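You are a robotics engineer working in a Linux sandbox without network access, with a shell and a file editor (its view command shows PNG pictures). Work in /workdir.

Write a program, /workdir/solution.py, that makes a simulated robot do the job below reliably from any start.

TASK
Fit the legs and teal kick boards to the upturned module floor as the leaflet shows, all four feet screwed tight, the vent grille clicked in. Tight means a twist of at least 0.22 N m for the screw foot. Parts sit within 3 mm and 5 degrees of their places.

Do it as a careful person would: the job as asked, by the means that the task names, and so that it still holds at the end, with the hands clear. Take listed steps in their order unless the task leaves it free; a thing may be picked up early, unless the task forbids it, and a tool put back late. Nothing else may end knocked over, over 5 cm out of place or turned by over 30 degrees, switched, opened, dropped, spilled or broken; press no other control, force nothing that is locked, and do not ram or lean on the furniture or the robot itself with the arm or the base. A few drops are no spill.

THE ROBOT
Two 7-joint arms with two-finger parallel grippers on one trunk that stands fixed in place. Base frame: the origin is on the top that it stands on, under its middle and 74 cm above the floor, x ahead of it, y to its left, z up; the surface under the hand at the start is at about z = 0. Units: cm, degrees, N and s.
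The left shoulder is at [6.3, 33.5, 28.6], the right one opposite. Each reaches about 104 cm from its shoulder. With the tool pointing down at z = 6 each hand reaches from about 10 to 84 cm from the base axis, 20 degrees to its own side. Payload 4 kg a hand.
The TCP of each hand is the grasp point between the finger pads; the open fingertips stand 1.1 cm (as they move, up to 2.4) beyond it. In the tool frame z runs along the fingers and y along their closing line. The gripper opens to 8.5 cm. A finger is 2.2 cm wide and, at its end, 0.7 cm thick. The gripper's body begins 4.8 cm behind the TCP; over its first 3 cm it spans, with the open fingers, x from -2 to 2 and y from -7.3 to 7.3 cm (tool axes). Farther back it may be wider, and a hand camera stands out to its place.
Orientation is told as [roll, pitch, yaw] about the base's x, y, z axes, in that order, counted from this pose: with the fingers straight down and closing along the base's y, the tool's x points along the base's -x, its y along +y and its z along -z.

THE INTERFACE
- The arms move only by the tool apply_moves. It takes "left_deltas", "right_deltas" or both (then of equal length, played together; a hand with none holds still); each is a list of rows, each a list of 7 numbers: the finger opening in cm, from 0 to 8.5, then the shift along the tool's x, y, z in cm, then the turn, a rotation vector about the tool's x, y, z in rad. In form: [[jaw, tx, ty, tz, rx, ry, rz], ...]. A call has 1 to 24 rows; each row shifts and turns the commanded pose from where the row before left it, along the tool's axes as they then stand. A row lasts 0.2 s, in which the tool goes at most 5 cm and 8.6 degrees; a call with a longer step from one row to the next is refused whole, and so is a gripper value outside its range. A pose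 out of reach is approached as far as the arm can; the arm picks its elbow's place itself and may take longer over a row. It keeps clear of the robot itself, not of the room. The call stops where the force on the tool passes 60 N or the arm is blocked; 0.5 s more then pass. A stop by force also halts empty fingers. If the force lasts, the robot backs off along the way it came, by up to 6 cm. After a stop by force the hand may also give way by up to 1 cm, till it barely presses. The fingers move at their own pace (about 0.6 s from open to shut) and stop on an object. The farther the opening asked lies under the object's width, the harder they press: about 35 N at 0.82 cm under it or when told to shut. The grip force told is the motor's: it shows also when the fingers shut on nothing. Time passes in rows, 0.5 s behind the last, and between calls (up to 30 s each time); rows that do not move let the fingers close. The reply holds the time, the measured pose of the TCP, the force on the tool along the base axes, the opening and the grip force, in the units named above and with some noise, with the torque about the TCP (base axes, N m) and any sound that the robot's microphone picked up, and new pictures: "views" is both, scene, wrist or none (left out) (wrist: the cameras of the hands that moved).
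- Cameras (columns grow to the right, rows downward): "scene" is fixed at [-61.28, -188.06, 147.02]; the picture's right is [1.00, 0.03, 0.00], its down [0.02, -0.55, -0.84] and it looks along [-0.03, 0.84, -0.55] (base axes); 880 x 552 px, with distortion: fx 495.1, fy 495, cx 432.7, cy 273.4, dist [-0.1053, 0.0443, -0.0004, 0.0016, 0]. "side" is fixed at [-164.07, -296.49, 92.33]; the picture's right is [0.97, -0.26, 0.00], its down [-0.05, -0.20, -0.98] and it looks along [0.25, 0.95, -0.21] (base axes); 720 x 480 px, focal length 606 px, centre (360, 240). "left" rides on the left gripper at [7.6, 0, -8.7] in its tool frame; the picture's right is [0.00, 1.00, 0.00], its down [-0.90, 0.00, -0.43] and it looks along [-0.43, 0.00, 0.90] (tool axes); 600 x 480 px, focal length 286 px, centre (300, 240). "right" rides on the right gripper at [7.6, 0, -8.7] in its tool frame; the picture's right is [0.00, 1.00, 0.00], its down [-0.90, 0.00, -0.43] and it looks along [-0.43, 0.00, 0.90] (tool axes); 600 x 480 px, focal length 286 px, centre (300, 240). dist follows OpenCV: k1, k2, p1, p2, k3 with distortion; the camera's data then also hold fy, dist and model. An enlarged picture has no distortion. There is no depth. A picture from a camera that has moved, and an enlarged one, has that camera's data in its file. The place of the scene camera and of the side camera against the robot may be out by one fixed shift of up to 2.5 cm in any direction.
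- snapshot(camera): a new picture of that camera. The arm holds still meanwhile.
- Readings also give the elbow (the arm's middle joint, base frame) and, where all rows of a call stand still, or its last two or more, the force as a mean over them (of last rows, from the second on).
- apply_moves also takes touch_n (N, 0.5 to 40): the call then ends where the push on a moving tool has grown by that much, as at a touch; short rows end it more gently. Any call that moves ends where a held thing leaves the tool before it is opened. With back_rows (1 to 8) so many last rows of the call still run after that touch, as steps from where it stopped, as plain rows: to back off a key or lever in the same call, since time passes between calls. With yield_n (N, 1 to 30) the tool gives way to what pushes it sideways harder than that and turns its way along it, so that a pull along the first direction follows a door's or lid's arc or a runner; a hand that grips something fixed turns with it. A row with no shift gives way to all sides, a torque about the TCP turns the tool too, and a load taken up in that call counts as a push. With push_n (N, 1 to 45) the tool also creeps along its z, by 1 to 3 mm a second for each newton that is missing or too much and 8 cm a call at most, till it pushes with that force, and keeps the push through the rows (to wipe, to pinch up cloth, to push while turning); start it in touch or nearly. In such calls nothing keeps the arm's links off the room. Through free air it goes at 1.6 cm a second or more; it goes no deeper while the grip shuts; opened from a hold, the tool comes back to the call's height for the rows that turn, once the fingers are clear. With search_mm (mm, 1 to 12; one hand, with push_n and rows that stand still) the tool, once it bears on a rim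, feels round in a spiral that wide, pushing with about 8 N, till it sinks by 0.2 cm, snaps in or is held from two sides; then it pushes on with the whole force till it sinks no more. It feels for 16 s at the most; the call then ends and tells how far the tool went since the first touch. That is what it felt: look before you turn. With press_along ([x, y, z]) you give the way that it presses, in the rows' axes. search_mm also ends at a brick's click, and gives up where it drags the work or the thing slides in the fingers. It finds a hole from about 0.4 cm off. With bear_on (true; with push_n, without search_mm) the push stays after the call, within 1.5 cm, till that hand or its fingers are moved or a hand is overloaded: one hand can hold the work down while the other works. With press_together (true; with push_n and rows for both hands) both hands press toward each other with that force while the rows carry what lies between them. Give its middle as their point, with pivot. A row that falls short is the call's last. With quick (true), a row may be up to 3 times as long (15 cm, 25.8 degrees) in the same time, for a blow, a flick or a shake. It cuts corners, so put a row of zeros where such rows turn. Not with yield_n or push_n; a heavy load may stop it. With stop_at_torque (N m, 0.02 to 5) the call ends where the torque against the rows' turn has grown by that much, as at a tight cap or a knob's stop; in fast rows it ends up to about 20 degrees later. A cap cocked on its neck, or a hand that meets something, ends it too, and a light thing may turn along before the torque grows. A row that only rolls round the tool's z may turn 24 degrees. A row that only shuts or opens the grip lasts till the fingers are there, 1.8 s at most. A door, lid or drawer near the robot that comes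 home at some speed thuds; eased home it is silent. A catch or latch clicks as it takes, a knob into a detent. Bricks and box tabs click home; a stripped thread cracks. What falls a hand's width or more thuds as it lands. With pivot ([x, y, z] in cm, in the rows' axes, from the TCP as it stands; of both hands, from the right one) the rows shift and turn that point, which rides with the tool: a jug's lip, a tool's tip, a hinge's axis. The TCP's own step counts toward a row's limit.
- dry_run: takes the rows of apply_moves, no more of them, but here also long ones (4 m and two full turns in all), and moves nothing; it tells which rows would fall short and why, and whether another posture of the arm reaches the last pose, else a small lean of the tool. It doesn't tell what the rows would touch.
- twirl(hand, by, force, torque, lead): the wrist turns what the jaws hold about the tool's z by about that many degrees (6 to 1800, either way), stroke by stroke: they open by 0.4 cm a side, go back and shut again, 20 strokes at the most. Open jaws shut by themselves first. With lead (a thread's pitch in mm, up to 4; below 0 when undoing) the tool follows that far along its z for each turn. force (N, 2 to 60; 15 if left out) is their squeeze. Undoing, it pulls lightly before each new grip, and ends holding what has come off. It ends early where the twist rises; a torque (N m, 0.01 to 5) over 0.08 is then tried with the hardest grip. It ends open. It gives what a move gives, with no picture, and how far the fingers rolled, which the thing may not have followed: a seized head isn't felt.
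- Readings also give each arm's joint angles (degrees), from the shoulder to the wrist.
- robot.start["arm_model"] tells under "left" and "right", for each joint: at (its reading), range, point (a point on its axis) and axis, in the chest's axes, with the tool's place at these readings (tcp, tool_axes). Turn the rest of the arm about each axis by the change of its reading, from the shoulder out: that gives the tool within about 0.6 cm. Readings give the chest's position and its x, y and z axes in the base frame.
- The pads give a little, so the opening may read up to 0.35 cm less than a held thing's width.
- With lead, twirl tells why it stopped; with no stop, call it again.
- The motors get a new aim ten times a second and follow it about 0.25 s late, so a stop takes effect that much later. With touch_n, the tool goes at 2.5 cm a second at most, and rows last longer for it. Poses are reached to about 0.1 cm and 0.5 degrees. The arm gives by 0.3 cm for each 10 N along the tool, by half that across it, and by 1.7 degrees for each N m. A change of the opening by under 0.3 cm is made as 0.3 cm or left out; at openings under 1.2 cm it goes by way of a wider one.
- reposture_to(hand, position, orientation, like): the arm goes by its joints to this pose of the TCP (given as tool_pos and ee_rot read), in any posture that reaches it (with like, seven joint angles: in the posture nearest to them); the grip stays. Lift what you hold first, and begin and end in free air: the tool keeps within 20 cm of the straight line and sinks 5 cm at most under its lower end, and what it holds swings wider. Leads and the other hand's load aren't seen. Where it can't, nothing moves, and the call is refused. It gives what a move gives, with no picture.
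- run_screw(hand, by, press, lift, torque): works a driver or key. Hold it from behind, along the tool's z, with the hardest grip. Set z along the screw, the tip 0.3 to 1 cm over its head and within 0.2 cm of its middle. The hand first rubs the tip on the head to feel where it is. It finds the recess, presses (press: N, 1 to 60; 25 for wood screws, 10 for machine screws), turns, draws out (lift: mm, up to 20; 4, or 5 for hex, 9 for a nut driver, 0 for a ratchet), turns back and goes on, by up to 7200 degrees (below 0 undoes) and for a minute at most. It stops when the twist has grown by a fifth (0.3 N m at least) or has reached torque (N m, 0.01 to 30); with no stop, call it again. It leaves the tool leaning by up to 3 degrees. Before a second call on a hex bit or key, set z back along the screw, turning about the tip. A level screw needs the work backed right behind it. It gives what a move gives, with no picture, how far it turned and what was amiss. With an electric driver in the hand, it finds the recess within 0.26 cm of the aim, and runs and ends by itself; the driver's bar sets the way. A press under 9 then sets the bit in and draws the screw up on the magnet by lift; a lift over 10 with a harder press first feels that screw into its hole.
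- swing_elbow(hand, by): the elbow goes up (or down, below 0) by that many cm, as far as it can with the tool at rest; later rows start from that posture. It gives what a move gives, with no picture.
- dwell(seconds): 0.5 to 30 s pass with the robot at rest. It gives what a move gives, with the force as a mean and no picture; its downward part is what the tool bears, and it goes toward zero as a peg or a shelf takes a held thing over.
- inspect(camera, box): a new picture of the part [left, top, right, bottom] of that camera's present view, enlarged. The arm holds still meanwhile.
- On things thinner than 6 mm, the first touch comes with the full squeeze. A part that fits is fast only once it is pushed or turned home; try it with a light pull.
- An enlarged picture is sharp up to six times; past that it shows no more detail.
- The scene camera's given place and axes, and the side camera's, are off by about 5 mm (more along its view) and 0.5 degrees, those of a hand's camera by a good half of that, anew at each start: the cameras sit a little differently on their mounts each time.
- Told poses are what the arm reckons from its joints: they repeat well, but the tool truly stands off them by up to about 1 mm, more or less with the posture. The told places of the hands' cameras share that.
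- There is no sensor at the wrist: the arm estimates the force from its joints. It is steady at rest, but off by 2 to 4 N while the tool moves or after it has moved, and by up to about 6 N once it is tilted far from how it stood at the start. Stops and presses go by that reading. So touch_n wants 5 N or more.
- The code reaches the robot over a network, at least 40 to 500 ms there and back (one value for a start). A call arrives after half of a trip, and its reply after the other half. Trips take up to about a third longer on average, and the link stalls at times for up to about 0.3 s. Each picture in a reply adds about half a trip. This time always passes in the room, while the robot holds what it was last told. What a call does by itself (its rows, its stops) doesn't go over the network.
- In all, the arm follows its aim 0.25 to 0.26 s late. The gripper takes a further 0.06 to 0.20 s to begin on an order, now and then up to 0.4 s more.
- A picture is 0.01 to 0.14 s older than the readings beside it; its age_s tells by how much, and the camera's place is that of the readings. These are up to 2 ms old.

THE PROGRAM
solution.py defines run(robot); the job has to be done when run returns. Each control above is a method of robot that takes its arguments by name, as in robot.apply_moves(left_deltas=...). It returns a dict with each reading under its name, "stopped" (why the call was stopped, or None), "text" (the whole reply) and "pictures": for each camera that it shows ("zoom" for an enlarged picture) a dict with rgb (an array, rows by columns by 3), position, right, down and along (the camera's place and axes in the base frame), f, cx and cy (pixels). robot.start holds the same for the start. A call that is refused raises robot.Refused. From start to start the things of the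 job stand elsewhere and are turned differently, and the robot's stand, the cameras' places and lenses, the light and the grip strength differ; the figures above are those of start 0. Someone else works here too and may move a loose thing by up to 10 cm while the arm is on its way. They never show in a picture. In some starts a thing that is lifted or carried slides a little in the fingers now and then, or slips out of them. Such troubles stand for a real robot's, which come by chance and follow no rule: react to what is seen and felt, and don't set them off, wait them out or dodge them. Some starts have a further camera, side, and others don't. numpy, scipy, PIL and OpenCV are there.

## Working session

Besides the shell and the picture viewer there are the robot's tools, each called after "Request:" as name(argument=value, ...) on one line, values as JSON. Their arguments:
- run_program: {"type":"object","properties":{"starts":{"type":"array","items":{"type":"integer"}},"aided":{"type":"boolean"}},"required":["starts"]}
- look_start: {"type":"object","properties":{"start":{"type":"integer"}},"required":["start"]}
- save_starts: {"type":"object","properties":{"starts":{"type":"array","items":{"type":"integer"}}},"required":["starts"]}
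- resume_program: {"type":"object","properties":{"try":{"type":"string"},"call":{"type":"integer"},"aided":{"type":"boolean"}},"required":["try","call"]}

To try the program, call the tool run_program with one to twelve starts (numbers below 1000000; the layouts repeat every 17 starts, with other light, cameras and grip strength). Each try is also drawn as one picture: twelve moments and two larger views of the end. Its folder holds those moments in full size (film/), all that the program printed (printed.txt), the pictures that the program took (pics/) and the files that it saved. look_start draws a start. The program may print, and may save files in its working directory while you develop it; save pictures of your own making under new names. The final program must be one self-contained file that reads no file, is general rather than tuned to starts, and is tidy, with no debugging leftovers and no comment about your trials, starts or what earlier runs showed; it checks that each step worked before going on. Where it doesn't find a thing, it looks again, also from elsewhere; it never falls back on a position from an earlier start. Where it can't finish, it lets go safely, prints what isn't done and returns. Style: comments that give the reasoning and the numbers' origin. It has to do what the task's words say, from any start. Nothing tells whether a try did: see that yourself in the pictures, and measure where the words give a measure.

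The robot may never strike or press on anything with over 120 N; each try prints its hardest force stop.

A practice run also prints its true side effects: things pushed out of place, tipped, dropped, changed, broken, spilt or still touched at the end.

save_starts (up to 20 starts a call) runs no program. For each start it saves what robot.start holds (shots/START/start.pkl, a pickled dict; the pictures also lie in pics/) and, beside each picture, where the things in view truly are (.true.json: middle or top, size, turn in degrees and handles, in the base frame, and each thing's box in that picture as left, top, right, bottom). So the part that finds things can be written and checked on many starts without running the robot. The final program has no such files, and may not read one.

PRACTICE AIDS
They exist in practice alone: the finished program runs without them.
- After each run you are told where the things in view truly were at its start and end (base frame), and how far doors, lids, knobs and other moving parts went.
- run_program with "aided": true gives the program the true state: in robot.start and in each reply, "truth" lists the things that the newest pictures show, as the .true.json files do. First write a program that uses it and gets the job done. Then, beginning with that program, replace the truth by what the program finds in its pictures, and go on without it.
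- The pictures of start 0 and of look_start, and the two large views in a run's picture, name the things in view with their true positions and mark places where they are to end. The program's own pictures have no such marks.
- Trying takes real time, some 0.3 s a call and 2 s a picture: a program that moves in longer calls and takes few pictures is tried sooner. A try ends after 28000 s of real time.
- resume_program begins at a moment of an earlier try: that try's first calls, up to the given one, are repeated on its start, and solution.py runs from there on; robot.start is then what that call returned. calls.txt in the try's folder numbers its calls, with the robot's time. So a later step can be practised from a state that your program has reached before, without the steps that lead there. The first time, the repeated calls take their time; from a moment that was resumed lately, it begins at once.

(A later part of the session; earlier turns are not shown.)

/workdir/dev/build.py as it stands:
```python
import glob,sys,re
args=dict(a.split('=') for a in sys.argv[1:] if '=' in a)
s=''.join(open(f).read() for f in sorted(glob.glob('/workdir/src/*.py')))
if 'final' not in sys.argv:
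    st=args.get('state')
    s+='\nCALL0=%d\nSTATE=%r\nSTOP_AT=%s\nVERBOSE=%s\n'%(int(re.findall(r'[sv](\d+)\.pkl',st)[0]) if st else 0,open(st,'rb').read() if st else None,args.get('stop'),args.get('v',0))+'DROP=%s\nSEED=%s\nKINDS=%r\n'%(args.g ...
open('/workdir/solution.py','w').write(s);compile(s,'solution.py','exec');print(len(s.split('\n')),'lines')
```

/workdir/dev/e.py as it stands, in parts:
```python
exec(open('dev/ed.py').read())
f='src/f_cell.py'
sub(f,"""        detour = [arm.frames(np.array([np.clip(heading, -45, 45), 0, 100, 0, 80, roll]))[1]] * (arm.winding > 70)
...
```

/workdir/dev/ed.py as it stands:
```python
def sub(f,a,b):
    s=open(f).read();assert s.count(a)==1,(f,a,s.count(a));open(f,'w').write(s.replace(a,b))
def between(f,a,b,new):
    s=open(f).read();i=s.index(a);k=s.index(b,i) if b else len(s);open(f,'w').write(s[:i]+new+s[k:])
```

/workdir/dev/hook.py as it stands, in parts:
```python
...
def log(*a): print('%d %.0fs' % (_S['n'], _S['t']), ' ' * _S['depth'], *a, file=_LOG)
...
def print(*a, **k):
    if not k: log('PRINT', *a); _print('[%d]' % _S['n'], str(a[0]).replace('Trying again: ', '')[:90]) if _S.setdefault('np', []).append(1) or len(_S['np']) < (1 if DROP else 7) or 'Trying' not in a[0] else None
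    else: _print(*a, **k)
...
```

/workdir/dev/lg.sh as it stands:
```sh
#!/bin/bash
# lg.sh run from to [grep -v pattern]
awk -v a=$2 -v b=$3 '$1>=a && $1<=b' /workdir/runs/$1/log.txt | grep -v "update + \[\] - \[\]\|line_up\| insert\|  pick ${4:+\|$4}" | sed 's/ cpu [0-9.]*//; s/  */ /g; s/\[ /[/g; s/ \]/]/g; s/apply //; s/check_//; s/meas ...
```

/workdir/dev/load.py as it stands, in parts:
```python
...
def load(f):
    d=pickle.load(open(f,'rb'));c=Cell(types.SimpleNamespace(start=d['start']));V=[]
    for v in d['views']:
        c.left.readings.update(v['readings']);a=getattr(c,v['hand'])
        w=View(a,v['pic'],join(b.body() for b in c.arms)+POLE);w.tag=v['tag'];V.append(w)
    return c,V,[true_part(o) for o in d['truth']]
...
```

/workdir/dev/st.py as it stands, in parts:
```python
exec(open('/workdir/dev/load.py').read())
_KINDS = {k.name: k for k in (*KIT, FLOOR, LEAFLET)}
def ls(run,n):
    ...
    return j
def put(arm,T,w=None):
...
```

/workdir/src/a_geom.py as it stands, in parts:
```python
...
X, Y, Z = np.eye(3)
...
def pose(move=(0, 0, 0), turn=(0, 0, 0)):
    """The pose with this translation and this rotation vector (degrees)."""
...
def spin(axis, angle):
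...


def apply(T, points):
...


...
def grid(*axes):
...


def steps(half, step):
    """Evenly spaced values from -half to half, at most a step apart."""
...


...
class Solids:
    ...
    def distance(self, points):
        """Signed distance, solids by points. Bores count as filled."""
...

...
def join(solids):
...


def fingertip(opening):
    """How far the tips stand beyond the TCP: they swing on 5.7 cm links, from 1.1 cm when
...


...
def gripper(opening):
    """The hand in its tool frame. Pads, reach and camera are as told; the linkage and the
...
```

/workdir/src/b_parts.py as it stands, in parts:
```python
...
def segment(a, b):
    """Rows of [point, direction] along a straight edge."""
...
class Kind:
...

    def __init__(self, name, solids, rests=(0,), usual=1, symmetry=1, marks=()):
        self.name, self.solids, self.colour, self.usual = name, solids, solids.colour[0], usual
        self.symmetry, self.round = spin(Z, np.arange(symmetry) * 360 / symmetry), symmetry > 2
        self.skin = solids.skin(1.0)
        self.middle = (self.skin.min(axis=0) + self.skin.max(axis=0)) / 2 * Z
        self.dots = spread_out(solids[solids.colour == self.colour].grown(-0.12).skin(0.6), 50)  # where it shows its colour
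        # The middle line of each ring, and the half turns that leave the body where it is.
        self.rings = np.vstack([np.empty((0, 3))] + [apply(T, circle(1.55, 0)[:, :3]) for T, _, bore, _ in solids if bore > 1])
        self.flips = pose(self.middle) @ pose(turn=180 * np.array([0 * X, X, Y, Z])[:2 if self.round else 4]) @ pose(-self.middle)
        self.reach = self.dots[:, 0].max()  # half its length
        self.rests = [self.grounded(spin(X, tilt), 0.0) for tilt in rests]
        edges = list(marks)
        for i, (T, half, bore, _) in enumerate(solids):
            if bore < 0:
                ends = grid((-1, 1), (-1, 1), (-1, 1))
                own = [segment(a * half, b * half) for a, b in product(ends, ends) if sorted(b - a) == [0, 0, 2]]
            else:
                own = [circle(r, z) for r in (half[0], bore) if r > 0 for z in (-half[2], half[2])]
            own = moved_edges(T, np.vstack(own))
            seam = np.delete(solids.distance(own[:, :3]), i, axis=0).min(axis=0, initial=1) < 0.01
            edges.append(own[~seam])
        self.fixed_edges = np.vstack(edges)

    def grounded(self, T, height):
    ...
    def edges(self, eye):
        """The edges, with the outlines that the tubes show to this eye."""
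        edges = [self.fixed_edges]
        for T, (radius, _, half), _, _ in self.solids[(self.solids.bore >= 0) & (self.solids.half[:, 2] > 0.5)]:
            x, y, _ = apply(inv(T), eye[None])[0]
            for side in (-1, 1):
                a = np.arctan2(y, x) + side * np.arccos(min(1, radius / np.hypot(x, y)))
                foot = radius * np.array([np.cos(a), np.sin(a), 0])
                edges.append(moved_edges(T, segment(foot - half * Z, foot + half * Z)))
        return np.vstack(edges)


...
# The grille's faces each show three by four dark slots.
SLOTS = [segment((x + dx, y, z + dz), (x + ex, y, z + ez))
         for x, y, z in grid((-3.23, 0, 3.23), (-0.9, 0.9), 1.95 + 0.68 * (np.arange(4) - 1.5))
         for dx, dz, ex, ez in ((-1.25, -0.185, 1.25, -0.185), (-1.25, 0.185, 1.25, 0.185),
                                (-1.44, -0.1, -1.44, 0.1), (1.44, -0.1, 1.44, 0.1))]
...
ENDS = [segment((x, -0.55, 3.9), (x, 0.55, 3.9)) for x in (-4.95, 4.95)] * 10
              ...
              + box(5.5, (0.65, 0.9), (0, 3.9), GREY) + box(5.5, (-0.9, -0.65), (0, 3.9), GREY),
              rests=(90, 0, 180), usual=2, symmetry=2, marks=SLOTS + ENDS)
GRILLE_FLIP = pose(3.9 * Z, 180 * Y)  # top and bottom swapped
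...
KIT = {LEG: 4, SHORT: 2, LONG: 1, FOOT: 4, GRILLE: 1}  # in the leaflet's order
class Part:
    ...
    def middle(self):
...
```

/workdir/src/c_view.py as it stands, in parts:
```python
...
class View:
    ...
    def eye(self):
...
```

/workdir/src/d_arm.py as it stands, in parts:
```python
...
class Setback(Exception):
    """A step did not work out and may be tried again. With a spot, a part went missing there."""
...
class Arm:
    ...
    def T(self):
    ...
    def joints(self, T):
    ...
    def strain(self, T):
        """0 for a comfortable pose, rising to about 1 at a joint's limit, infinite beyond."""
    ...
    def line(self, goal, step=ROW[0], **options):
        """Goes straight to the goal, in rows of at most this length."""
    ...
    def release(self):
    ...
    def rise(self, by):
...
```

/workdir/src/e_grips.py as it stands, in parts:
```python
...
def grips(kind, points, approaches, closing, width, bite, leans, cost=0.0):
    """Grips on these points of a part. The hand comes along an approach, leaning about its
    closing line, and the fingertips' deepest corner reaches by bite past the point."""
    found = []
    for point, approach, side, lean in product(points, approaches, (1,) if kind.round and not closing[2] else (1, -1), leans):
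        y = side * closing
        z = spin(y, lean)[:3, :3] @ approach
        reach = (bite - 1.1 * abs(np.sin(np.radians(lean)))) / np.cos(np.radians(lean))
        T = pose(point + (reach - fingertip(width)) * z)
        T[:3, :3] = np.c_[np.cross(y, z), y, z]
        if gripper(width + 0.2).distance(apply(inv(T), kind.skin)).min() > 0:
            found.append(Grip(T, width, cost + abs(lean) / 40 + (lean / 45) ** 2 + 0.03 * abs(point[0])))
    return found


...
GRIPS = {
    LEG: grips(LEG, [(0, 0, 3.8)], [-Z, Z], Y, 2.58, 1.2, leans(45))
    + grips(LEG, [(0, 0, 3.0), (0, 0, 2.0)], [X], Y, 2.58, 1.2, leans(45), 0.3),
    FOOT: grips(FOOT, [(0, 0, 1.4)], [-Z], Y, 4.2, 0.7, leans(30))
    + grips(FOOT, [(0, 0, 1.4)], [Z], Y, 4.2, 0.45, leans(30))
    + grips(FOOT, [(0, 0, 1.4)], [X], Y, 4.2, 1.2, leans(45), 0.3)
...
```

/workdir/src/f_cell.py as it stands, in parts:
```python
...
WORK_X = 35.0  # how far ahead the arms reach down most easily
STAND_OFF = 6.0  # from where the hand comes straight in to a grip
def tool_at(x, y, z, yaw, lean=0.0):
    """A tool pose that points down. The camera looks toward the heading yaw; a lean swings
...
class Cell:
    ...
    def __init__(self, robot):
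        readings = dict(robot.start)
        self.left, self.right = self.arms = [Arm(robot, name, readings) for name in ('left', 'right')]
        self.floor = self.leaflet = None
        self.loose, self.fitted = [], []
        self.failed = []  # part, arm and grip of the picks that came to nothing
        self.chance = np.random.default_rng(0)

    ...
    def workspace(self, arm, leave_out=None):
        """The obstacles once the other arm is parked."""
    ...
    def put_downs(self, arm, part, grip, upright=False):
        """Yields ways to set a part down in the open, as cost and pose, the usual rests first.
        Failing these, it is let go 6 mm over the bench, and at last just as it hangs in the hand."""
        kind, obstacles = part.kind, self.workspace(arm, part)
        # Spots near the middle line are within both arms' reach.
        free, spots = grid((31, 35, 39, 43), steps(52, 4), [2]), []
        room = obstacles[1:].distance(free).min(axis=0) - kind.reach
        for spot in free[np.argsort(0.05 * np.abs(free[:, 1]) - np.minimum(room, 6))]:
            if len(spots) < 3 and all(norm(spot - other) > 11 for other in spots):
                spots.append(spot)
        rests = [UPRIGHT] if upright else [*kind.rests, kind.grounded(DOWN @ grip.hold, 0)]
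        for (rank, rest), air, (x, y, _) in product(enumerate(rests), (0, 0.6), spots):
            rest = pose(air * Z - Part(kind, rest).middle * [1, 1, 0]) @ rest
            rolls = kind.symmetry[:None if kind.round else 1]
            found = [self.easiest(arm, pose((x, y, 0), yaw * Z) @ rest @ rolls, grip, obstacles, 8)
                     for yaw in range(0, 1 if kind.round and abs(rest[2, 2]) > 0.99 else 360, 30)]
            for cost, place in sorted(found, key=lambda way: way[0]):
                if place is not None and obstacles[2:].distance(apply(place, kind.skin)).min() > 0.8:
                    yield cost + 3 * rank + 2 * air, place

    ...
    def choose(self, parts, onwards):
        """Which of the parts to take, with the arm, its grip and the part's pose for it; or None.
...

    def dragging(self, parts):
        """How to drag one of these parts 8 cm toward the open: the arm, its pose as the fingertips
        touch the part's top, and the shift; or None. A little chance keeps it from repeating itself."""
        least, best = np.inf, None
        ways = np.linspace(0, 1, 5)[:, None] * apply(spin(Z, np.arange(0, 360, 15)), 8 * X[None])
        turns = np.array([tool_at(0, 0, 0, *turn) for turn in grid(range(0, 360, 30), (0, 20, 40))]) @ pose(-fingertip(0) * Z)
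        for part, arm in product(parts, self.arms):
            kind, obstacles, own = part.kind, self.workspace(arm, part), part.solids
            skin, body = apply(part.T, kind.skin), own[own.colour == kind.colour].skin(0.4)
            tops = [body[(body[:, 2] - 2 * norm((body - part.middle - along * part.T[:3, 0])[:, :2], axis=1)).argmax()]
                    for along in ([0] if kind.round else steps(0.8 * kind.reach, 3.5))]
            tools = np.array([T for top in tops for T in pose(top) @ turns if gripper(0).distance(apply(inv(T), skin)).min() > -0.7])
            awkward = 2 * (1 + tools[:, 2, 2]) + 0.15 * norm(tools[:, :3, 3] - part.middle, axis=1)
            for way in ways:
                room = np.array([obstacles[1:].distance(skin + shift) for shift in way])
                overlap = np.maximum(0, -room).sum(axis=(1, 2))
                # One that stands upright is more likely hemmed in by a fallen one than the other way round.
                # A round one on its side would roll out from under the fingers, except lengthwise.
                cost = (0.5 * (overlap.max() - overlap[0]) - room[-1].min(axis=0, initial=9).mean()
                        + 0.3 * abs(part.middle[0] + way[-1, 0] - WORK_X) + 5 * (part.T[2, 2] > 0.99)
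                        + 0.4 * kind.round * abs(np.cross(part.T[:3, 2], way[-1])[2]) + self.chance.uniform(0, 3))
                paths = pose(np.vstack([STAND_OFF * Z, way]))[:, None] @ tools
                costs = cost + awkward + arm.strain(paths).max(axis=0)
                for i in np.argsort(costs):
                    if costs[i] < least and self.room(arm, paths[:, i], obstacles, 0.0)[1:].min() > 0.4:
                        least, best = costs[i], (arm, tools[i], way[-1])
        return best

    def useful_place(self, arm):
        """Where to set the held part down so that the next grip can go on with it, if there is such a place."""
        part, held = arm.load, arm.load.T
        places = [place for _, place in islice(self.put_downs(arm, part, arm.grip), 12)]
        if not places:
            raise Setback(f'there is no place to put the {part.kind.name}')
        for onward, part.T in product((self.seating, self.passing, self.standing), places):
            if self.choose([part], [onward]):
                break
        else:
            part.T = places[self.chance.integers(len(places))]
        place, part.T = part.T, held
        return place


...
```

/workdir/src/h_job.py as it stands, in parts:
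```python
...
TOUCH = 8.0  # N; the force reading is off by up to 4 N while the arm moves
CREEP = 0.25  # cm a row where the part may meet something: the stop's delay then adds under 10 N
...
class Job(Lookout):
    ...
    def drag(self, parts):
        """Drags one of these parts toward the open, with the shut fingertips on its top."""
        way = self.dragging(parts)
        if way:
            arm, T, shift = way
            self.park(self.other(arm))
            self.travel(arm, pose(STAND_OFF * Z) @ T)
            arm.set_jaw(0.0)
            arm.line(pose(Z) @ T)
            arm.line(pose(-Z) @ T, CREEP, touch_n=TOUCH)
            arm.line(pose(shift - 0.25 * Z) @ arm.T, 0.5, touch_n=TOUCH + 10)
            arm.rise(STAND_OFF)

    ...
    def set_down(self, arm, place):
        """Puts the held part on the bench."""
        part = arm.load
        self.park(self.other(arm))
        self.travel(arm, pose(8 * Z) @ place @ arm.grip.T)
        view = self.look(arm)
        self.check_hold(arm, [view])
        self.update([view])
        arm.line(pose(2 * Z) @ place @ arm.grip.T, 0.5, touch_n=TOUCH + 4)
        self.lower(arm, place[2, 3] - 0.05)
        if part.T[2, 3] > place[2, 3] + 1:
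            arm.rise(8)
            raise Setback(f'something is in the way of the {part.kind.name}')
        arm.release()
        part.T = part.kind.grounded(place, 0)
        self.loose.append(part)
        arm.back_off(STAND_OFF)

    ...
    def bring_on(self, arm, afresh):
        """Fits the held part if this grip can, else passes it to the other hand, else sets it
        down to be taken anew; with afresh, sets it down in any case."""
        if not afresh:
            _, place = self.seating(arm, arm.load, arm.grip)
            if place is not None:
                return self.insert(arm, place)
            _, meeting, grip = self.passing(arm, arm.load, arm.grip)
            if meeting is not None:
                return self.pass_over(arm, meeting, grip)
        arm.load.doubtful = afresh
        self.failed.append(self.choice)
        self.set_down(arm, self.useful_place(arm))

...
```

```bash
cd /workdir && python - <<'P'
exec(open('dev/ed.py').read())
sub('src/b_parts.py','''symmetry=1, marks=()):
''','''symmetry=1, marks=(), pattern=()):
''')
sub('src/b_parts.py','''        self.fixed_edges = np.vstack(edges)
''','''        self.fixed_edges, self.pattern = np.vstack(edges), list(pattern)
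''')
sub('src/b_parts.py','''        """The edges, with the outlines that the tubes show to this eye."""
        edges = [self.fixed_edges]
''','''        """The edges, with the outlines that the tubes show to this eye. The pattern on a face
        that is seen edge-on would merge with its outline, and is left out."""
        edges = [self.fixed_edges] + (self.pattern if abs(eye[1]) > 2.5 else [])
''')
sub('src/b_parts.py','marks=SLOTS + ENDS)','marks=ENDS, pattern=SLOTS)')
sub('src/b_parts.py','''SLOTS = [segment((x + dx, y, z + dz), (x + ex, y, z + ez))
         for x, y, z in grid((-3.23, 0, 3.23), (-0.9, 0.9), 1.95 + 0.68 * (np.arange(4) - 1.5))
''','''SLOTS = [segment((x + dx, y, z + dz), (x + ex, y, z + ez))
         for x, y, z in grid((-3.23, 0, 3.23), (-0.9, 0.9), 1.95 + 0.68 * (np.arange(4) - 1.5))
''')
P
cat dev/load.py | head -20; python dev/build.py; time python dev/gp.py 035 043 044
```

```text
import pickle,types,glob,sys,time,os
exec(''.join(open(f).read() for f in sorted(glob.glob('/workdir/src/*.py'))))
np.set_printoptions(precision=2,suppress=True,linewidth=170)
RUNS=sorted(glob.glob('/workdir/runs/*/survey.pkl'))
def true_part(o):
    n=o['name'];c=np.array(o['centre'],float);R=spin(Z,o['yaw'])
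    if n.endswith('leg'): return Part(LEG,pose(c-2.8*Z))
    if n.endswith('foot'): return Part(FOOT,pose(c-1.1*Z))
    if n.startswith('short'): return Part(SHORT,pose(c)@R@pose((0,-2.5,-2.9)))
    if n.startswith('long'): return Part(LONG,pose(c)@R@pose((0,-2.3,-2.9)))
    if n.endswith('grille'): return Part(GRILLE,pose(c)@R@spin(X,o['tilt'])@pose((0,0,-1.95)))
    if n.endswith('floor'): return Part(FLOOR,pose(c*[1,1,0])@R@spin(Z,90))
    if n.endswith('leaflet'): return Part(LEAFLET,pose(c*[1,1,0])@R@spin(Z,90))
def load(f):
    d=pickle.load(open(f,'rb'));c=Cell(types.SimpleNamespace(start=d['start']));V=[]
    for v in d['views']:
        c.left.readings.update(v['readings']);a=getattr(c,v['hand'])
        w=View(a,v['pic'],join(b.body() for b in c.arms)+POLE);w.tag=v['tag'];V.append(w)
    return c,V,[true_part(o) for o in d['truth']]
def sheet(ims,cols,sc=1,out='pics/m.png'):
1954 lines
129 [0.84 1.02 1.18 1.53]
2.75 035_start303 470 [ 0.37 84.86  0.82 -0.  ] [  0.78 109.99   0.92  17.57]
2.17 035_start308 429 [ 0.51 64.12  0.65  0.  ] [ 0.73 96.49  0.84 -4.82]
2.16 035_start303 473 [  0.55 134.85   0.66  -0.  ] [  0.92 176.01   0.66  -1.41]
2.12 035_start302 473 [  0.52 117.39   0.97   0.  ] [  0.83 156.64   1.     2.29]
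2.09 043_start325 442 [  0.55 105.05   0.95  -0.  ] [  0.77 156.97   0.98   3.11]
2.01 035_start304 418 [ 0.54 62.94  0.25 -0.  ] [  0.68 100.88   0.47   9.98]
1.88 035_start306 415 [  0.63 116.37   0.84  -0.  ] [  0.87 158.05   0.87   6.52]
1.81 035_start303 454 [  0.55 107.14   0.76  -0.  ] [  0.78 137.03   0.85   9.87]
1.81 044_start328 558 [  0.58 138.27   0.68   0.  ] [  0.81 178.14   0.87  11.94]
1.71 035_start306 418 [  0.62 114.82   0.91   0.  ] [  0.8  151.26   0.91   1.69]
1.66 043_start330 517 [  0.6  121.49   0.97   0.  ] [  0.77 155.61   0.96   1.27]
1.62 043_start328 488 [  0.76 133.03   0.93   0.  ] [  0.84 195.     0.92   0.69]
1.56 035_start306 422 [  0.63 119.79   0.87   0.  ] [  0.79 151.07   0.87   1.51]
1.52 035_start302 486 [ 0.65 88.42  0.78  0.  ] [  0.8  108.89   0.7  -11.16]
1.52 035_start306 436 [  0.6  157.86   0.82   0.  ] [  0.78 185.24   0.78  -2.88]
1.45 035_start306 431 [  0.61 112.19   0.54  -0.  ] [  0.76 130.1    0.77   7.73]
1.43 035_start311 404 [  0.68 135.05   0.83   0.  ] [  0.85 154.44   0.93  -5.77]
1.42 035_start302 479 [  0.68 140.02   0.9    0.  ] [  0.83 161.5    0.98  -5.93]
1.39 035_start311 408 [  0.69 136.45   0.92  -0.  ] [  0.86 153.09   0.92  -5.26]
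1.36 043_start330 510 [  0.71 130.37   0.29   0.  ] [  0.82 153.67   0.02   1.1 ]
1.33 035_start311 402 [  0.69 147.38   0.94   0.  ] [  0.87 154.06   0.92  -1.53]
1.32 035_start302 475 [  0.68 141.18   0.81  -0.  ] [  0.82 154.67   0.96  -6.66]
1.31 043_start330 539 [  0.59 135.98   0.99  -0.  ] [  0.63 164.91   0.96   8.62]
1.30 043_start330 551 [  0.8  144.03   0.04   0.  ] [  0.85 176.49   0.09   5.15]
1.28 035_start303 457 [  0.56 140.93   0.95  -0.  ] [  0.69 145.97   0.9   -3.  ]
real	0m48.972s
user	1m31.452s
sys	0m2.570s
```

```bash
cd /workdir && python - <<'P'
exec(open('dev/ed.py').read())
sub('src/h_job.py','''        if part.T[2, 3] > place[2, 3] + 1:
            arm.rise(8)
            raise Setback(f'something is in the way of the {part.kind.name}')
        arm.release()
        part.T = part.kind.grounded(place, 0)
''','''        # If it stops short at a second spot too, it merely hangs lower in the hand than was thought.
        if part.T[2, 3] > place[2, 3] + 1:
            part.doubtful = True
            if not self.blocked:
                self.blocked = [part.middle]
                arm.rise(8)
                raise Setback(f'something is in the way of the {part.kind.name}')
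        arm.release()
        part.T, self.blocked = part.kind.grounded(place, 0), []
''')
sub('src/h_job.py','''        arm.load.doubtful = afresh
''','''        arm.load.doubtful |= afresh
''')
sub('src/f_cell.py','''        self.chance = np''','''        self.blocked = []  # where the held part could not be set down
        self.chance = np''')
sub('src/f_cell.py','''> 11 for other in spots):''','''> 11 for other in spots + self.blocked):''')
P
grep -n "doubtful" src/*.py; python dev/build.py state=runs/043_start328/v0489.pkl
```

```text
src/b_parts.py:119:        self.doubtful = False  # whether it wants a closer look before it is taken
src/g_lookout.py:32:                        part.doubtful = not sure
src/g_lookout.py:111:            for part in [part for part in self.loose if part.kind is kind and part.doubtful]:
src/h_job.py:32:                part.doubtful = True
src/h_job.py:105:            part.doubtful = True
src/h_job.py:200:            found.doubtful = True
src/h_job.py:224:        grille.T, grille.doubtful = pose(too_high * Z) @ grille.T @ GRILLE_FLIP, too_high > 0.8
src/h_job.py:261:        arm.load.doubtful |= afresh
1959 lines
```

Request:
resume_program(try="043_start328", call=489)

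```text
start 328: the program ran to its end; ended at 1918 s after 88 calls; force stops 0; side effects: none; picture: runs/045_start328/film.png
truly, at the start (base frame, cm): plinth leg middle [43.4, -30.3, 2.8], turned -93.0 degrees; plinth leg middle [17.3, -39.5, 2.8], turned 30.0 degrees; plinth leg middle [39.0, -39.1, 2.8], turned 76.0 degrees; plinth leg middle [34.8, -50.6, 2.8], turned 86.0 degrees; short kick board middle [34.5, 18.0, 3.4], turned 0.0 degrees; short kick board middle [34.5, 27.0, 3.4], turned 0.0 degrees; long kick board middle [27.9, 36.4, 2.9], turned 177.0 degrees; screw foot middle [53.3, -49.4, 1.1], turned 167.0 degrees; screw foot middle [12.3, -3.4, 1.1], turned -170.0 degrees; screw foot middle [36.8, -23.0, 1.1], turned 91.0 degrees; screw foot middle [47.2, -16.1, 1.1], turned 47.0 degrees; vent grille middle [6.1, -20.4, 0.9], turned 59.0 degrees; plinth leaflet middle [62.5, -9.2, 13.3], turned -91.0 degrees; module floor middle [32.5, -5.0, 4.3], turned -90.0 degrees
truly, at the end (base frame, cm): plinth leg middle [38.3, 4.4, 4.6], turned 157.0 degrees; plinth leg middle [26.7, -14.6, 4.6], turned 108.0 degrees; plinth leg middle [38.3, -14.6, 4.6], turned 105.0 degrees; plinth leg middle [26.6, 4.4, 4.6], turned -83.0 degrees; short kick board middle [32.5, 5.8, 4.7], turned -180.0 degrees; short kick board middle [32.6, -16.0, 4.7], turned 0.0 degrees; long kick board middle [25.5, -5.2, 4.7], turned -90.0 degrees; screw foot middle [38.3, 4.5, 8.4], turned -154.0 degrees; screw foot middle [26.7, -14.6, 8.4], turned 137.0 degrees; screw foot middle [38.3, -14.5, 8.4], turned 14.0 degrees; screw foot middle [26.7, 4.4, 8.4], turned 162.0 degrees; vent grille middle [23.2, -5.2, 5.7], turned 90.0 degrees
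[521] the grille did not click in.
[577] Done: legs, kick boards, feet and grille are fitted.
```

```bash
cd /workdir; W=150 dev/lg.sh 045_start328 545 600 "travel\|update" | grep -v "{'touch_n': 1[04].0}" | head -30; grep snap runs/045_start328/log.txt | cut -c1-60; python - <<'P'
import re
s=open('/workdir/src/a_geom.py').read()
import glob
for f in sorted(glob.glob('/workdir/src/*.py')):
    L=open(f).read().split('\n'); print(f, sum(len(l)>120 for l in L), max(map(len,L)))
P
python -m pyflakes --version; python -m pycodestyle --version; which black ruff
```

```text
548 1878s hold m 0.85 d [-0.19 0.01 0.11] [-0.24 0. -0.43] at [23.16 -4.93 12.44]
551 1880s hold m 0.83 d [-0.01 0.01 0.02] [-0.06 -0. -0.12] at [23.26 -5.14 10.23]
551 1880s floor m 0.58 [0.04 0. 0.03]
563 1895s . l 3 {'touch_n': 8.0} [23.2 -5.3 7.59] F [-0.4 3.2 3.5] w 1.79 stopped in row 3 (left hand): the force on the tool changed by as much as wa
564 1896s hold m 0.86 d [0. -0.01 -0.01] [-0.05 -0. 0.01] at [23.23 -5.05 5.75]
565 1898s click left grille
571 1906s . l 11 {'touch_n': 8.0} [23.27 -5.14 10.11] F [0.9 -1. 4.2] w 0.0 
572 1909s . l 14 {'touch_n': 20} [23.3 -5.13 10.03] F [0.5 -0.5 1.1] w 0.0 stopped in row 10 (left hand): the force on the tool changed by as much as 
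576 1913s floor m 0.66 [-0.03 0.01 0.02]
576 1913s in_place grille True [0.04 -0.06 -0.03 1.78]
577 1918s PRINT Done: legs, kick boards, feet and grille are fitted.
577 1918s END
572 1909s    . l apply 14 {'touch_n': 20} [23.3  -5.13 10.03
/workdir/src/a_geom.py 0 113
/workdir/src/b_parts.py 4 130
/workdir/src/c_view.py 7 136
/workdir/src/d_arm.py 0 106
/workdir/src/e_grips.py 1 126
/workdir/src/f_cell.py 5 133
/workdir/src/g_lookout.py 4 135
/workdir/src/h_job.py 2 128
python3.13: No module named pyflakes
python3.13: No module named pycodestyle
which: no black in (/usr/local/sbin:/usr/local/bin:/usr/sbin:/usr/bin:/sbin:/bin)
which: no ruff in (/usr/local/sbin:/usr/local/bin:/usr/sbin:/usr/bin:/sbin:/bin)
```

```bash
cd /workdir && python - <<'P'
import pickle
d=pickle.load(open('runs/043_start321/s0165.pkl','rb'));print(len(d['fitted']),[(k,T[:3,3].round(1).tolist()) for k,T in d['loose']],d['floor'][1][:3,3])
P
python dev/build.py state=runs/043_start321/s0165.pkl stop=4
```

```text
3 [('short board', [18.9, 0.6, 0.0]), ('short board', [41.4, 1.2, 0.0]), ('long board', [43.5, 17.5, 0.0]), ('grille', [8.8, -55.1, 0.9]), ('foot', [21.6, -53.1, 0.0]), ('foot', [47.7, -37.6, 0.0]), ('foot', [23.6, -62.0, 0.0]), ('foot', [36.2, -61.8, 0.0]), ('leg', [13.7, -40.5, 2.1])] [ 3.25998358e+01 -2.50368178e+01  5.72662214e-04]
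1959 lines
```

Request:
resume_program(try="043_start321", call=165)

```text
start 321: the program ran to its end; ended at 989 s after 233 calls; force stops 0; side effects: none; picture: runs/046_start321/film.png
truly, at the start (base frame, cm): plinth leg middle [36.5, -45.3, 2.8], turned 41.0 degrees; plinth leg middle [31.9, -54.2, 2.8], turned -54.0 degrees; plinth leg middle [35.9, -70.7, 2.8], turned -68.0 degrees; plinth leg middle [43.7, -54.6, 2.8], turned -90.0 degrees; short kick board middle [21.2, -0.4, 2.9], turned -112.0 degrees; short kick board middle [43.8, 0.9, 2.9], turned -96.0 degrees; long kick board middle [43.2, 15.3, 2.9], turned 177.0 degrees; screw foot middle [36.2, -61.7, 1.1], turned -108.0 degrees; screw foot middle [21.6, -53.1, 1.1], turned 177.0 degrees; screw foot middle [47.7, -37.6, 1.1], turned -31.0 degrees; screw foot middle [23.6, -62.0, 1.1], turned 157.0 degrees; vent grille middle [6.8, -54.9, 0.9], turned 84.0 degrees; module floor middle [32.5, -25.0, 4.3], turned -90.0 degrees; plinth leaflet middle [62.4, -29.0, 13.3], turned -90.0 degrees
truly, at the end (base frame, cm): plinth leg middle [38.4, -15.5, 4.6], turned 99.0 degrees; plinth leg middle [26.8, -34.6, 4.6], turned -71.0 degrees; plinth leg middle [26.8, -15.6, 4.6], turned 48.0 degrees; plinth leg middle [38.4, -34.6, 4.6], turned -111.0 degrees; short kick board middle [21.2, -0.4, 2.9], turned -112.0 degrees; short kick board middle [43.8, 0.9, 2.9], turned -96.0 degrees; long kick board middle [43.2, 15.3, 2.9], turned 177.0 degrees; screw foot middle [36.2, -61.7, 1.1], turned -108.0 degrees; screw foot middle [21.6, -53.1, 1.1], turned 177.0 degrees; screw foot middle [47.7, -37.6, 1.1], turned -31.0 degrees; screw foot middle [23.6, -62.0, 1.1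], turned 157.0 degrees; vent grille middle [6.8, -54.9, 0.9], turned 84.0 degrees; module floor middle [32.5, -25.1, 4.3], turned -90.0 degrees; plinth leaflet middle [62.4, -29.0, 13.3], turned -90.0 degrees
[171] no hand can get at the leg.
[182] no hand can get at the leg.
[192] no hand can get at the leg.
[202] no hand can get at the leg.
[212] no hand can get at the leg.
[222] no hand can get at the leg.
```

```bash
cd /workdir; W=150 dev/lg.sh 046_start321 165 420 "travel\|hold\|floor\|update\|choose None\| drag \|PRINT\|touch_n': 8" | grep -v "stops so far" | head -70
```

```text
165 0s === fit_part leg
165 0s dragging right [16.86 -42.92 4.84] [-0.32 0.56 -0.77] [6.93 -4. 0.]
170 375s . r 17 {'touch_n': 18.0} [23.74 -46.98 4.95] F [-2.7 0.6 -0.7] w 0.0 
175 385s . r swing 0 {'by': 20} [11.71 -46.41 12.9] F [-0.3 -1. 0.3] w 8.53 
176 386s recognise leg [16.1 -41.8 1.7] 2 (array([16.04, -41.76, 1.67]), array([-0. , 0.99, -0.16]))
176 386s dragging right [17.37 -41.84 4.84] [-0.64 0. -0.77] [5.66 -5.66 0.]
181 406s . r 17 {'touch_n': 18.0} [22.98 -47.43 4.96] F [-1. 1.5 0.2] w 0.0 
186 416s recognise leg [16. -41.8 1.7] 2 (array([16.07, -41.79, 1.67]), array([0. , 0.99, -0.16]))
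186 416s dragging right [16.79 -42.9 4.84] [-0.32 0.56 -0.77] [6.93 -4. 0.]
191 433s . r 17 {'touch_n': 18.0} [23.74 -46.86 4.94] F [-2. -0.3 0.8] w 0.0 
196 442s recognise leg [16.1 -41.8 1.7] 2 (array([16.04, -41.76, 1.67]), array([-0. , 0.99, -0.16]))
196 442s dragging right [17.37 -41.84 4.84] [-0.64 0. -0.77] [6.93 -4. 0.]
201 461s . r 17 {'touch_n': 18.0} [24.27 -45.93 5.] F [-1.1 1.1 -0.2] w 0.0 
206 470s recognise leg [16. -41.8 1.7] 2 (array([16.08, -41.76, 1.67]), array([0. , 0.99, -0.16]))
206 470s dragging right [16.8 -42.88 4.84] [-0.32 0.56 -0.77] [6.93 -4. 0.]
211 487s . r 17 {'touch_n': 18.0} [23.79 -46.81 4.95] F [-2.5 0.4 0.6] w 0.0 
216 496s recognise leg [16.1 -41.8 1.7] 2 (array([15.98, -41.75, 1.67]), array([-0. , 0.99, -0.16]))
216 496s dragging right [17.31 -41.83 4.84] [-0.64 0. -0.77] [6.93 -4. 0.]
221 516s . r 17 {'touch_n': 18.0} [24.29 -45.72 4.99] F [-1.8 0.8 -0.9] w 0.0 
226 526s recognise leg [16. -41.7 1.7] 2 (array([16.04, -41.72, 1.67]), array([-0. , 0.99, -0.16]))
226 526s dragging right [17.37 -41.8 4.84] [-0.64 0. -0.77] [6.93 -4. 0.]
231 544s . r 17 {'touch_n': 18.0} [24.31 -45.87 5.] F [-1.6 1. 0.] w 0.0 
236 554s recognise leg [16. -41.7 1.7] 2 (array([16.02, -41.73, 1.67]), array([0. , 0.99, -0.16]))
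236 554s dragging right [16.74 -42.84 4.84] [-0.32 0.56 -0.77] [6.93 -4. 0.]
241 570s . r 17 {'touch_n': 18.0} [23.75 -46.73 5.02] F [-1.5 -0.1 0.2] w 0.0 
246 580s recognise leg [16. -41.7 1.7] 2 (array([16. , -41.71, 1.67]), array([0. , 0.99, -0.16]))
246 580s dragging right [16.72 -42.83 4.84] [-0.32 0.56 -0.77] [6.93 -4. 0.]
251 596s . r 17 {'touch_n': 18.0} [23.72 -46.78 4.97] F [-1.7 -0.4 0.8] w 0.0 
256 606s recognise leg [16. -41.7 1.7] 2 (array([15.98, -41.72, 1.67]), array([-0. , 0.99, -0.16]))
256 606s dragging right [17.31 -41.8 4.84] [-0.64 0. -0.77] [5.66 -5.66 0.]
261 624s . r 17 {'touch_n': 18.0} [22.85 -47.44 4.95] F [-1.2 0. 0.4] w 0.0 
266 634s recognise leg [16. -41.7 1.7] 2 (array([15.93, -41.71, 1.67]), array([-0. , 0.99, -0.16]))
266 634s dragging right [17.26 -41.79 4.84] [-0.64 0. -0.77] [6.93 -4. 0.]
271 652s . r 17 {'touch_n': 18.0} [24.19 -45.68 5.01] F [-1. 0.1 0.] w 0.0 
276 662s recognise leg [15.9 -41.7 1.7] 2 (array([15.95, -41.7 , 1.67]), array([0. , 0.99, -0.16]))
276 662s dragging right [16.67 -42.81 4.84] [-0.32 0.56 -0.77] [7.73 -2.07 0.]
281 678s . r 17 {'touch_n': 18.0} [24.35 -44.9 4.88] F [-2.5 -0.2 0.5] w 0.0 
286 688s recognise leg [15.9 -41.7 1.7] 2 (array([15.9 , -41.72, 1.67]), array([0. , 0.99, -0.16]))
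286 688s dragging right [16.62 -42.83 4.84] [-0.32 0.56 -0.77] [6.93 -4. 0.]
291 705s . r 17 {'touch_n': 18.0} [23.66 -46.69 4.97] F [-1.7 0.4 -0.1] w 0.0 
296 715s recognise leg [15.9 -41.7 1.7] 2 (array([15.87, -41.68, 1.67]), array([-0. , 0.99, -0.16]))
296 715s dragging right [17.2 -41.76 4.84] [-0.64 0. -0.77] [6.93 -4. 0.]
301 734s . r 17 {'touch_n': 18.0} [24.12 -45.7 4.99] F [-1.7 0.5 0.2] w 0.0 
306 743s recognise leg [15.9 -41.7 1.7] 2 (array([15.9 , -41.68, 1.67]), array([0. , 0.99, -0.16]))
306 743s dragging right [16.62 -42.79 4.84] [-0.32 0.56 -0.77] [5.66 -5.66 0.]
311 761s . r 17 {'touch_n': 18.0} [22.32 -48.51 4.98] F [-1.4 0.2 1.1] w 0.0 
316 770s recognise leg [15.9 -41.7 1.7] 2 (array([15.87, -41.67, 1.67]), array([0. , 0.99, -0.16]))
316 770s dragging right [16.59 -42.78 4.84] [-0.32 0.56 -0.77] [5.66 -5.66 0.]
321 789s . r 17 {'touch_n': 18.0} [22.28 -48.43 4.92] F [-1.3 0.2 1.] w 0.0 
326 798s recognise leg [15.9 -41.7 1.7] 2 (array([15.84, -41.63, 1.67]), array([-0. , 0.99, -0.16]))
326 798s dragging right [17.17 -41.71 4.84] [-0.64 0. -0.77] [5.66 -5.66 0.]
331 819s . r 17 {'touch_n': 18.0} [22.86 -47.33 5.08] F [0.3 1. 0.2] w 0.0 
336 829s recognise leg [15.8 -41.6 1.7] 2 (array([15.84, -41.62, 1.67]), array([-0. , 0.99, -0.16]))
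336 829s dragging right [17.17 -41.71 4.84] [-0.64 0. -0.77] [6.93 -4. 0.]
341 849s . r 17 {'touch_n': 18.0} [24.05 -45.83 4.94] F [-0.4 0.9 0.2] w 0.0 
346 859s recognise leg [15.8 -41.6 1.7] 2 (array([15.81, -41.61, 1.56]), array([0.21, -0.97, -0.15]))
346 859s dragging right [16.48 -42.8 4.75] [-0.32 0.56 -0.77] [6.93 -4. 0.]
351 878s . r 17 {'touch_n': 18.0} [23.3 -46.83 4.99] F [-2. 1.2 0.8] w 0.0 
356 889s recognise leg [15.8 -41.6 1.6] 2 (array([15.81, -41.62, 1.67]), array([0. , 0.99, -0.16]))
356 889s dragging right [16.53 -42.73 4.84] [-0.32 0.56 -0.77] [6.93 -4. 0.]
361 908s . r 17 {'touch_n': 18.0} [23.51 -46.67 4.97] F [-1.6 0.9 0.5] w 0.0 
364 912s recognise leg [15.8 -41.6 1.7] 1 (array([15.59, -41.32, 1.36]), array([-0.24, -0.96, -0.17]))
364 912s dragging right [16.96 -41.37 4.55] [-0.64 0. -0.77] [5.66 -5.66 0.]
369 929s . r 17 {'touch_n': 18.0} [22.51 -46.98 5.02] F [-1.9 1.7 -0.2] w 0.0 
374 938s recognise leg [15.6 -41.3 1.4] 2 (array([15.71, -41.53, 1.58]), array([0.98, -0.09, -0.15]))
374 938s choose [15.71 -41.53 1.58] right grip [-1.42 0. 2.82] [0.87 0. -0.5] q [-38. 45. 130. -2. 44. 171.]
377 953s . r swing 0 {'by': 20} [18.96 -43.97 7.63] F [-0.6 0.3 0.2] w 4.65 
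378 954s confirm 0.97 [0.01 0.02 -0.]
380 958s . r 9 {'touch_n': 10.0} [15.91 -41.72 3.06] F [-0.4 0.8 1.2] w 4.65 
398 989s in_place leg True [0. 0.07 0.02 0.48]
```

```bash
cd /workdir && python - <<'P'
exec(open('dev/ed.py').read())
sub('src/e_grips.py','''    for point, approach, side, lean in product(points, approaches, (1,) if kind.round and not closing[2] else (1, -1), leans):
''','''    sides = (1,) if kind.round and approaches[0][2] else (1, -1)  # along its axis, a round part's symmetry gives the other
    for point, approach, side, lean in product(points, approaches, sides, leans):
''')
between('src/f_cell.py','    def dragging(self, parts):','    def useful_place','''    def dragging(self, parts):
        """How the shut fingertips can bring one of these parts 8 cm toward the open: the arm, its
        pose to begin with, and the shift; or None. They push from behind where there is room, and
        else bear on its top. A little chance keeps them from repeating themselves."""
        least, best = np.inf, None
        turns = np.array([tool_at(0, 0, 0, *turn) for turn in grid(range(0, 360, 30), (0, 20, 40))])
        turns = turns @ pose(-fingertip(0) * Z)
        for part, arm in product(parts, self.arms):
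            kind, obstacles, own = part.kind, self.workspace(arm, part), part.solids
            skin, body = apply(part.T, kind.skin), own[own.colour == kind.colour].skin(0.4)

            def tools_at(tip, room):
                return [T for T in pose(tip) @ turns if gripper(0).distance(apply(inv(T), skin)).min() > room]

            on_top = []
            for along in [] if kind.round else steps(0.8 * kind.reach, 3.5):  # they slide off a round one
                aside = norm((body - part.middle - along * part.T[:3, 0])[:, :2], axis=1)
                on_top += tools_at(body[(body[:, 2] - 2 * aside).argmax()], -0.7)
            for ahead in spin(Z, np.arange(0, 360, 15))[:, :3, 0]:
                behind = part.middle + ahead * (((skin - part.middle) @ ahead).min() - 1.5)
                tools = np.reshape(on_top + tools_at(np.r_[behind[:2], skin[:, 2].min() + 1.2], 0.2), (-1, 4, 4))
                way = np.outer(np.linspace(0, 8, 5), ahead)
                room = np.array([obstacles[1:].distance(skin + shift) for shift in way])
                overlap = np.maximum(0, -room).sum(axis=(1, 2))
                # One that stands upright is more likely hemmed in by a fallen one than the other way round.
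                cost = (0.5 * (overlap.max() - overlap[0]) - room[-1].min(axis=0, initial=9).mean()
                        + 0.3 * abs(part.middle[0] + way[-1, 0] - WORK_X) + 5 * (part.T[2, 2] > 0.99)
                        + self.chance.uniform(0, 3))
                paths = pose(np.vstack([STAND_OFF * Z, way]))[:, None] @ tools
                costs = (cost + arm.strain(paths).max(axis=0) + 2 * (1 + tools[:, 2, 2])
                         + 0.15 * norm(tools[:, :3, 3] - part.middle, axis=1) + 2 * (np.arange(len(tools)) < len(on_top)))
                for i in np.argsort(costs):
                    if costs[i] < least and self.room(arm, paths[:, i], obstacles, 0.0)[1:].min() > 0.4:
                        least, best = costs[i], (arm, tools[i], way[-1])
        return best

''')
sub('src/h_job.py','''        """Drags one of these parts toward the open, with the shut fingertips on its top."""''','''        """Brings one of these parts toward the open with the shut fingertips."""''')
sub('src/h_job.py','''            arm.line(pose(Z) @ T)
            arm.line(pose(-Z) @ T, CREEP, touch_n=TOUCH)
''','''            arm.line(pose(3 * Z) @ T)
            arm.line(pose(-0.7 * Z) @ T, CREEP, touch_n=TOUCH)
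''')
P
cat > dev/dg.py <<'P'
exec(open('/workdir/dev/st.py').read())
import re
print({k.name:len(g) for k,g in GRIPS.items()})
for f in sorted(glob.glob('/workdir/runs/0[2-4]*/log.txt')):
    run=f.split('/')[-2];ns=[int(l.split()[0]) for l in open(f) if ' dragging ' in l]
    for n in ns[:1]+ns[4:5]+ns[8:9]:
        try:
            m=max(int(x[-8:-4]) for x in glob.glob('/workdir/runs/%s/[sv]*.pkl'%run) if int(x[-8:-4])<=n)
            j=ls(run,m)
        except Exception as e: continue
        done=[p.kind for p in j.fitted];kind=next(k for k,c in KIT.items() if done.count(k)<c)
        rs=[x for x in glob.glob('/workdir/runs/%s/r*.pkl'%run) if int(x[-8:-4])==m]
        if rs:
            r=pickle.load(open(rs[0],'rb'))
            if r['T'] is not None: j.loose.append(Part(kind,r['T']))
        parts=[p for p in j.loose if p.kind is kind]
        if not parts: continue
        t=time.process_time();c=j.choose(parts,(j.seating,j.passing,j.standing,j.staging));t1=time.process_time()
        d=j.dragging(parts)
        print(run,n,kind.name,[p.middle.round(1).tolist() for p in parts],'grip',c and (c[1].name,c[1].joints(c[3]@c[2].T).round().tolist()),'drag',d and (d[0].name,apply(d[1],fingertip(0)*Z[None])[0].round(1).tolist(),d[2].round(1).tolist()),'%.0f %.0f'%(t1-t,time.process_time()-t1))
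P
python dev/dg.py
```

```text
{'leg': 29, 'foot': 26, 'short board': 178, 'long board': 158, 'grille': 108}
029_start200 233 short board [[34.8, 52.1, 5.3], [34.5, 55.3, 3.5]] grip None drag ('left', [34.6, 52.0, 6.0], [-0.0, -8.0, 0.0]) 1 2
030_start204 249 short board [[34.5, 15.5, 3.4], [40.8, 10.5, 1.8]] grip ('left', [-11.0, 38.0, 113.0, -45.0, 32.0, 25.0]) drag ('left', [40.7, 10.6, 2.4], [-8.0, 0.0, 0.0]) 2 3
030_start204 341 short board [[39.7, 10.4, 1.8]] grip ('left', [-10.0, 38.0, 115.0, -49.0, 32.0, 32.0]) drag ('right', [39.5, 10.5, 2.4], [-4.0, 6.9, 0.0]) 1 1
030_start204 400 short board [[39.7, 10.4, 1.8]] grip ('left', [-11.0, 38.0, 115.0, -47.0, 31.0, 28.0]) drag ('right', [39.5, 10.5, 2.4], [-4.0, 6.9, 0.0]) 1 2
031_start201 160 leg [[3.3, -8.7, 1.7]] grip None drag ('left', [7.5, -6.3, 1.2], [-6.9, -4.0, 0.0]) 0 2
031_start201 193 leg [[3.2, -8.0, 1.5]] grip None drag None 1 2
031_start201 225 leg [[3.4, -7.4, 1.5]] grip None drag None 1 2
033_start203 685 grille [[44.9, -12.5, 1.9]] grip None drag ('left', [44.9, -5.2, 1.2], [-0.0, -8.0, 0.0]) 1 5
035_start302 162 short board [[34.0, 42.3, 2.0]] grip None drag ('left', [33.8, 42.5, 2.6], [5.7, 5.7, 0.0]) 10 1
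043_start320 86 leg [[15.8, -27.2, 2.8], [15.8, -27.1, 2.8]] grip None drag None 3 3
043_start320 108 leg [[15.8, -27.3, 2.8], [15.8, -27.2, 2.8]] grip None drag None 2 2
043_start321 165 leg [[16.1, -41.8, 1.7]] grip ('right', [-33.0, 45.0, 129.0, -5.0, 45.0, -1.0]) drag ('right', [12.2, -39.5, 1.2], [6.9, -4.0, 0.0]) 1 1
043_start321 206 leg [[17.2, -45.7, 1.7]] grip ('right', [-38.0, 46.0, 123.0, -8.0, 50.0, -2.0]) drag ('right', [12.2, -45.7, 1.2], [8.0, 0.0, 0.0]) 1 1
043_start321 252 leg [[21.4, -45.2, 1.7]] grip ('right', [-32.0, 47.0, 118.0, -5.0, 55.0, -2.0]) drag ('right', [16.9, -44.0, 1.2], [7.7, -2.1, 0.0]) 1 0
043_start326 179 leg [[10.0, -26.5, 1.7]] grip None drag None 0 2
043_start326 240 leg [[38.4, -14.5, 4.6]] grip None drag None 2 3
043_start326 269 leg [[38.4, -14.5, 4.6]] grip None drag None 2 3
043_start330 172 leg [[44.6, 20.7, 1.7]] grip None drag ('left', [44.6, 25.3, 1.2], [-0.0, -8.0, 0.0]) 1 1
046_start321 165 leg [[16.1, -41.8, 1.7]] grip ('right', [-33.0, 45.0, 129.0, -5.0, 45.0, -1.0]) drag ('right', [12.2, -39.5, 1.2], [6.9, -4.0, 0.0]) 1 1
046_start321 206 leg [[16.1, -41.8, 1.7]] grip ('right', [-33.0, 45.0, 129.0, -5.0, 45.0, -1.0]) drag ('right', [12.1, -39.5, 1.2], [6.9, -4.0, 0.0]) 1 1
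046_start321 246 leg [[16.0, -41.7, 1.7]] grip ('right', [-34.0, 45.0, 129.0, -5.0, 45.0, -1.0]) drag ('right', [14.7, -36.9, 1.2], [2.1, -7.7, 0.0]) 1 1
```

```bash
cd /workdir && awk 'length>120{print FILENAME":"FNR": "$0}' src/*.py; python - <<'P'
import ast,glob,re,collections
s=''.join(open(f).read() for f in sorted(glob.glob('/workdir/src/*.py')))
t=ast.parse(s);defs=[]
for n in ast.walk(t):
    if isinstance(n,(ast.FunctionDef,ast.ClassDef)): defs.append(n.name)
    if isinstance(n,ast.Attribute) and isinstance(n.ctx,ast.Store): defs.append(n.attr)
    if isinstance(n,ast.alias): defs.append(n.name)
for n in t.body:
    if isinstance(n,ast.Assign): defs+=[x.id for tt in n.targets for x in ast.walk(tt) if isinstance(x,ast.Name)]
loads=collections.Counter([n.id for n in ast.walk(t) if isinstance(n,ast.Name) and isinstance(n.ctx,ast.Load)]+[n.attr for n in ast.walk(t) if isinstance(n,ast.Attribute) and isinstance(n.ctx,ast.Load)])
print('unused',sorted({d for d in defs if not loads[d]}))
for f in ast.walk(t):
    if isinstance(f,ast.FunctionDef):
        st={n.id for n in ast.walk(f) if isinstance(n,ast.Name) and isinstance(n.ctx,ast.Store)}|{a.arg for a in f.args.args}
        ld={n.id for n in ast.walk(f) if isinstance(n,ast.Name) and isinstance(n.ctx,ast.Load)}
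        if st-ld-{'_','self'}: print(f.name,st-ld-{'_','self'})
P
```

```text
src/b_parts.py:47:         self.dots = spread_out(solids[solids.colour == self.colour].grown(-0.12).skin(0.6), 50)  # where it shows its colour
src/b_parts.py:49:         self.rings = np.vstack([np.empty((0, 3))] + [apply(T, circle(1.55, 0)[:, :3]) for T, _, bore, _ in solids if bore > 1])
src/b_parts.py:50:         self.flips = pose(self.middle) @ pose(turn=180 * np.array([0 * X, X, Y, Z])[:2 if self.round else 4]) @ pose(-self.middle)
src/b_parts.py:97: FLOOR = Kind('floor', box(10, 14, (0, FLOOR_TOP), WOOD) + join(tube(x, y, (FLOOR_TOP, STUD_TOP), 0.39) for x, y in STUDS))
src/c_view.py:243:     if max(fit([Part(FLOOR, T)], [view], (1, 1, 0.4, 1, 1, 3)) * (share_seen(floor, view) > 0.6) for view in views) > 0.5:
src/c_view.py:255:                           [cv2.GaussianBlur(view.plain, (0, 0), 3) for view in views], np.repeat([1, -1], len(border(1))))
src/c_view.py:310:     return 0.6 * np.median([backing(part, view, screens) for view in views]) + 0.4 * match - 0.3 * off_shade(part, views, screens)
src/c_view.py:372:     T = pose(spot * [1, 1, 0] + chance.uniform((-3, -3, 1), (3, 3, 8), (count, 3)), chance.normal(size=(count, 3)) * 120)
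src/c_view.py:396:         return odds * like ** 3 * (1 + 0.5 * (black - other)) * (1 - 0.5 * sunk) * evidence(part, views, screens), like, part
src/c_view.py:399:     found = sorted((judged(part, anyhow, 1) for part in tumbled(kind, spot, views, screens, chance)), key=lambda guess: -guess[0])
src/c_view.py:402:     found += [judged(part, (1, 1, 0, 0, 0, 8), 1.2) for part, _ in resting(kind, kind.rests, found[0][2].middle, floor, views, screens)]
src/e_grips.py:18:     sides = (1,) if kind.round and approaches[0][2] else (1, -1)  # along its axis, a round part's symmetry gives the other
src/f_cell.py:208:         takes = [Grip(roll @ grip.T, grip.width, grip.cost) for grip in GRIPS[part.kind] if grip.T[2, 2] < -0.7 for roll in rolls]
src/f_cell.py:228:                         self.room(arm, drawn_back(T @ grip.T), obstacles + other.limbs(T @ others.T), grip.opening).min() > 3
src/f_cell.py:266:             bias = 0.02 * abs(part.middle[1] - arm.shoulder[1]) + 5 * (support(self.floor, kind, part.middle) != FLOOR_TOP)
src/f_cell.py:311:                          + 0.15 * norm(tools[:, :3, 3] - part.middle, axis=1) + 2 * (np.arange(len(tools)) < len(on_top)))
src/g_lookout.py:16:             yield view.cast(pixel[None], 3 if teal else 2)[0], [kind for kind in self.missing() if (kind.colour == TEAL) == teal]
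src/g_lookout.py:86:             options += zip(arm.strain(poses) + extra + way + 0.02 * abs(spot[1] - arm.shoulder[1]), [arm] * len(poses), poses)
src/g_lookout.py:124:                 leads = sorted((spot for spot, kinds in self.strange(view) if kind in kinds), key=lambda spot: norm(spot - stop))
src/g_lookout.py:180:         if self.measure_hold(arm, views) < 0.25 or arm.load.kind.colour == TEAL and off_shade(arm.load, views, self.screens(arm.load)):
src/h_job.py:140:         stages = (-0.3, 4.5, 8), (-0.3, 2.85, 8), (0.2, 2.85, 8), (0.2, 2.85, 0), (0.2, 2.3, 0), (0, 1.8, 0), (0, 0.6, 0)
src/h_job.py:316:         left = ', '.join(f'{count - done.count(kind)} x {kind.name}' for kind, count in KIT.items() if done.count(kind) < count)
unused ['__add__', '__getitem__', '__iter__', 'numpy', 'run']
```

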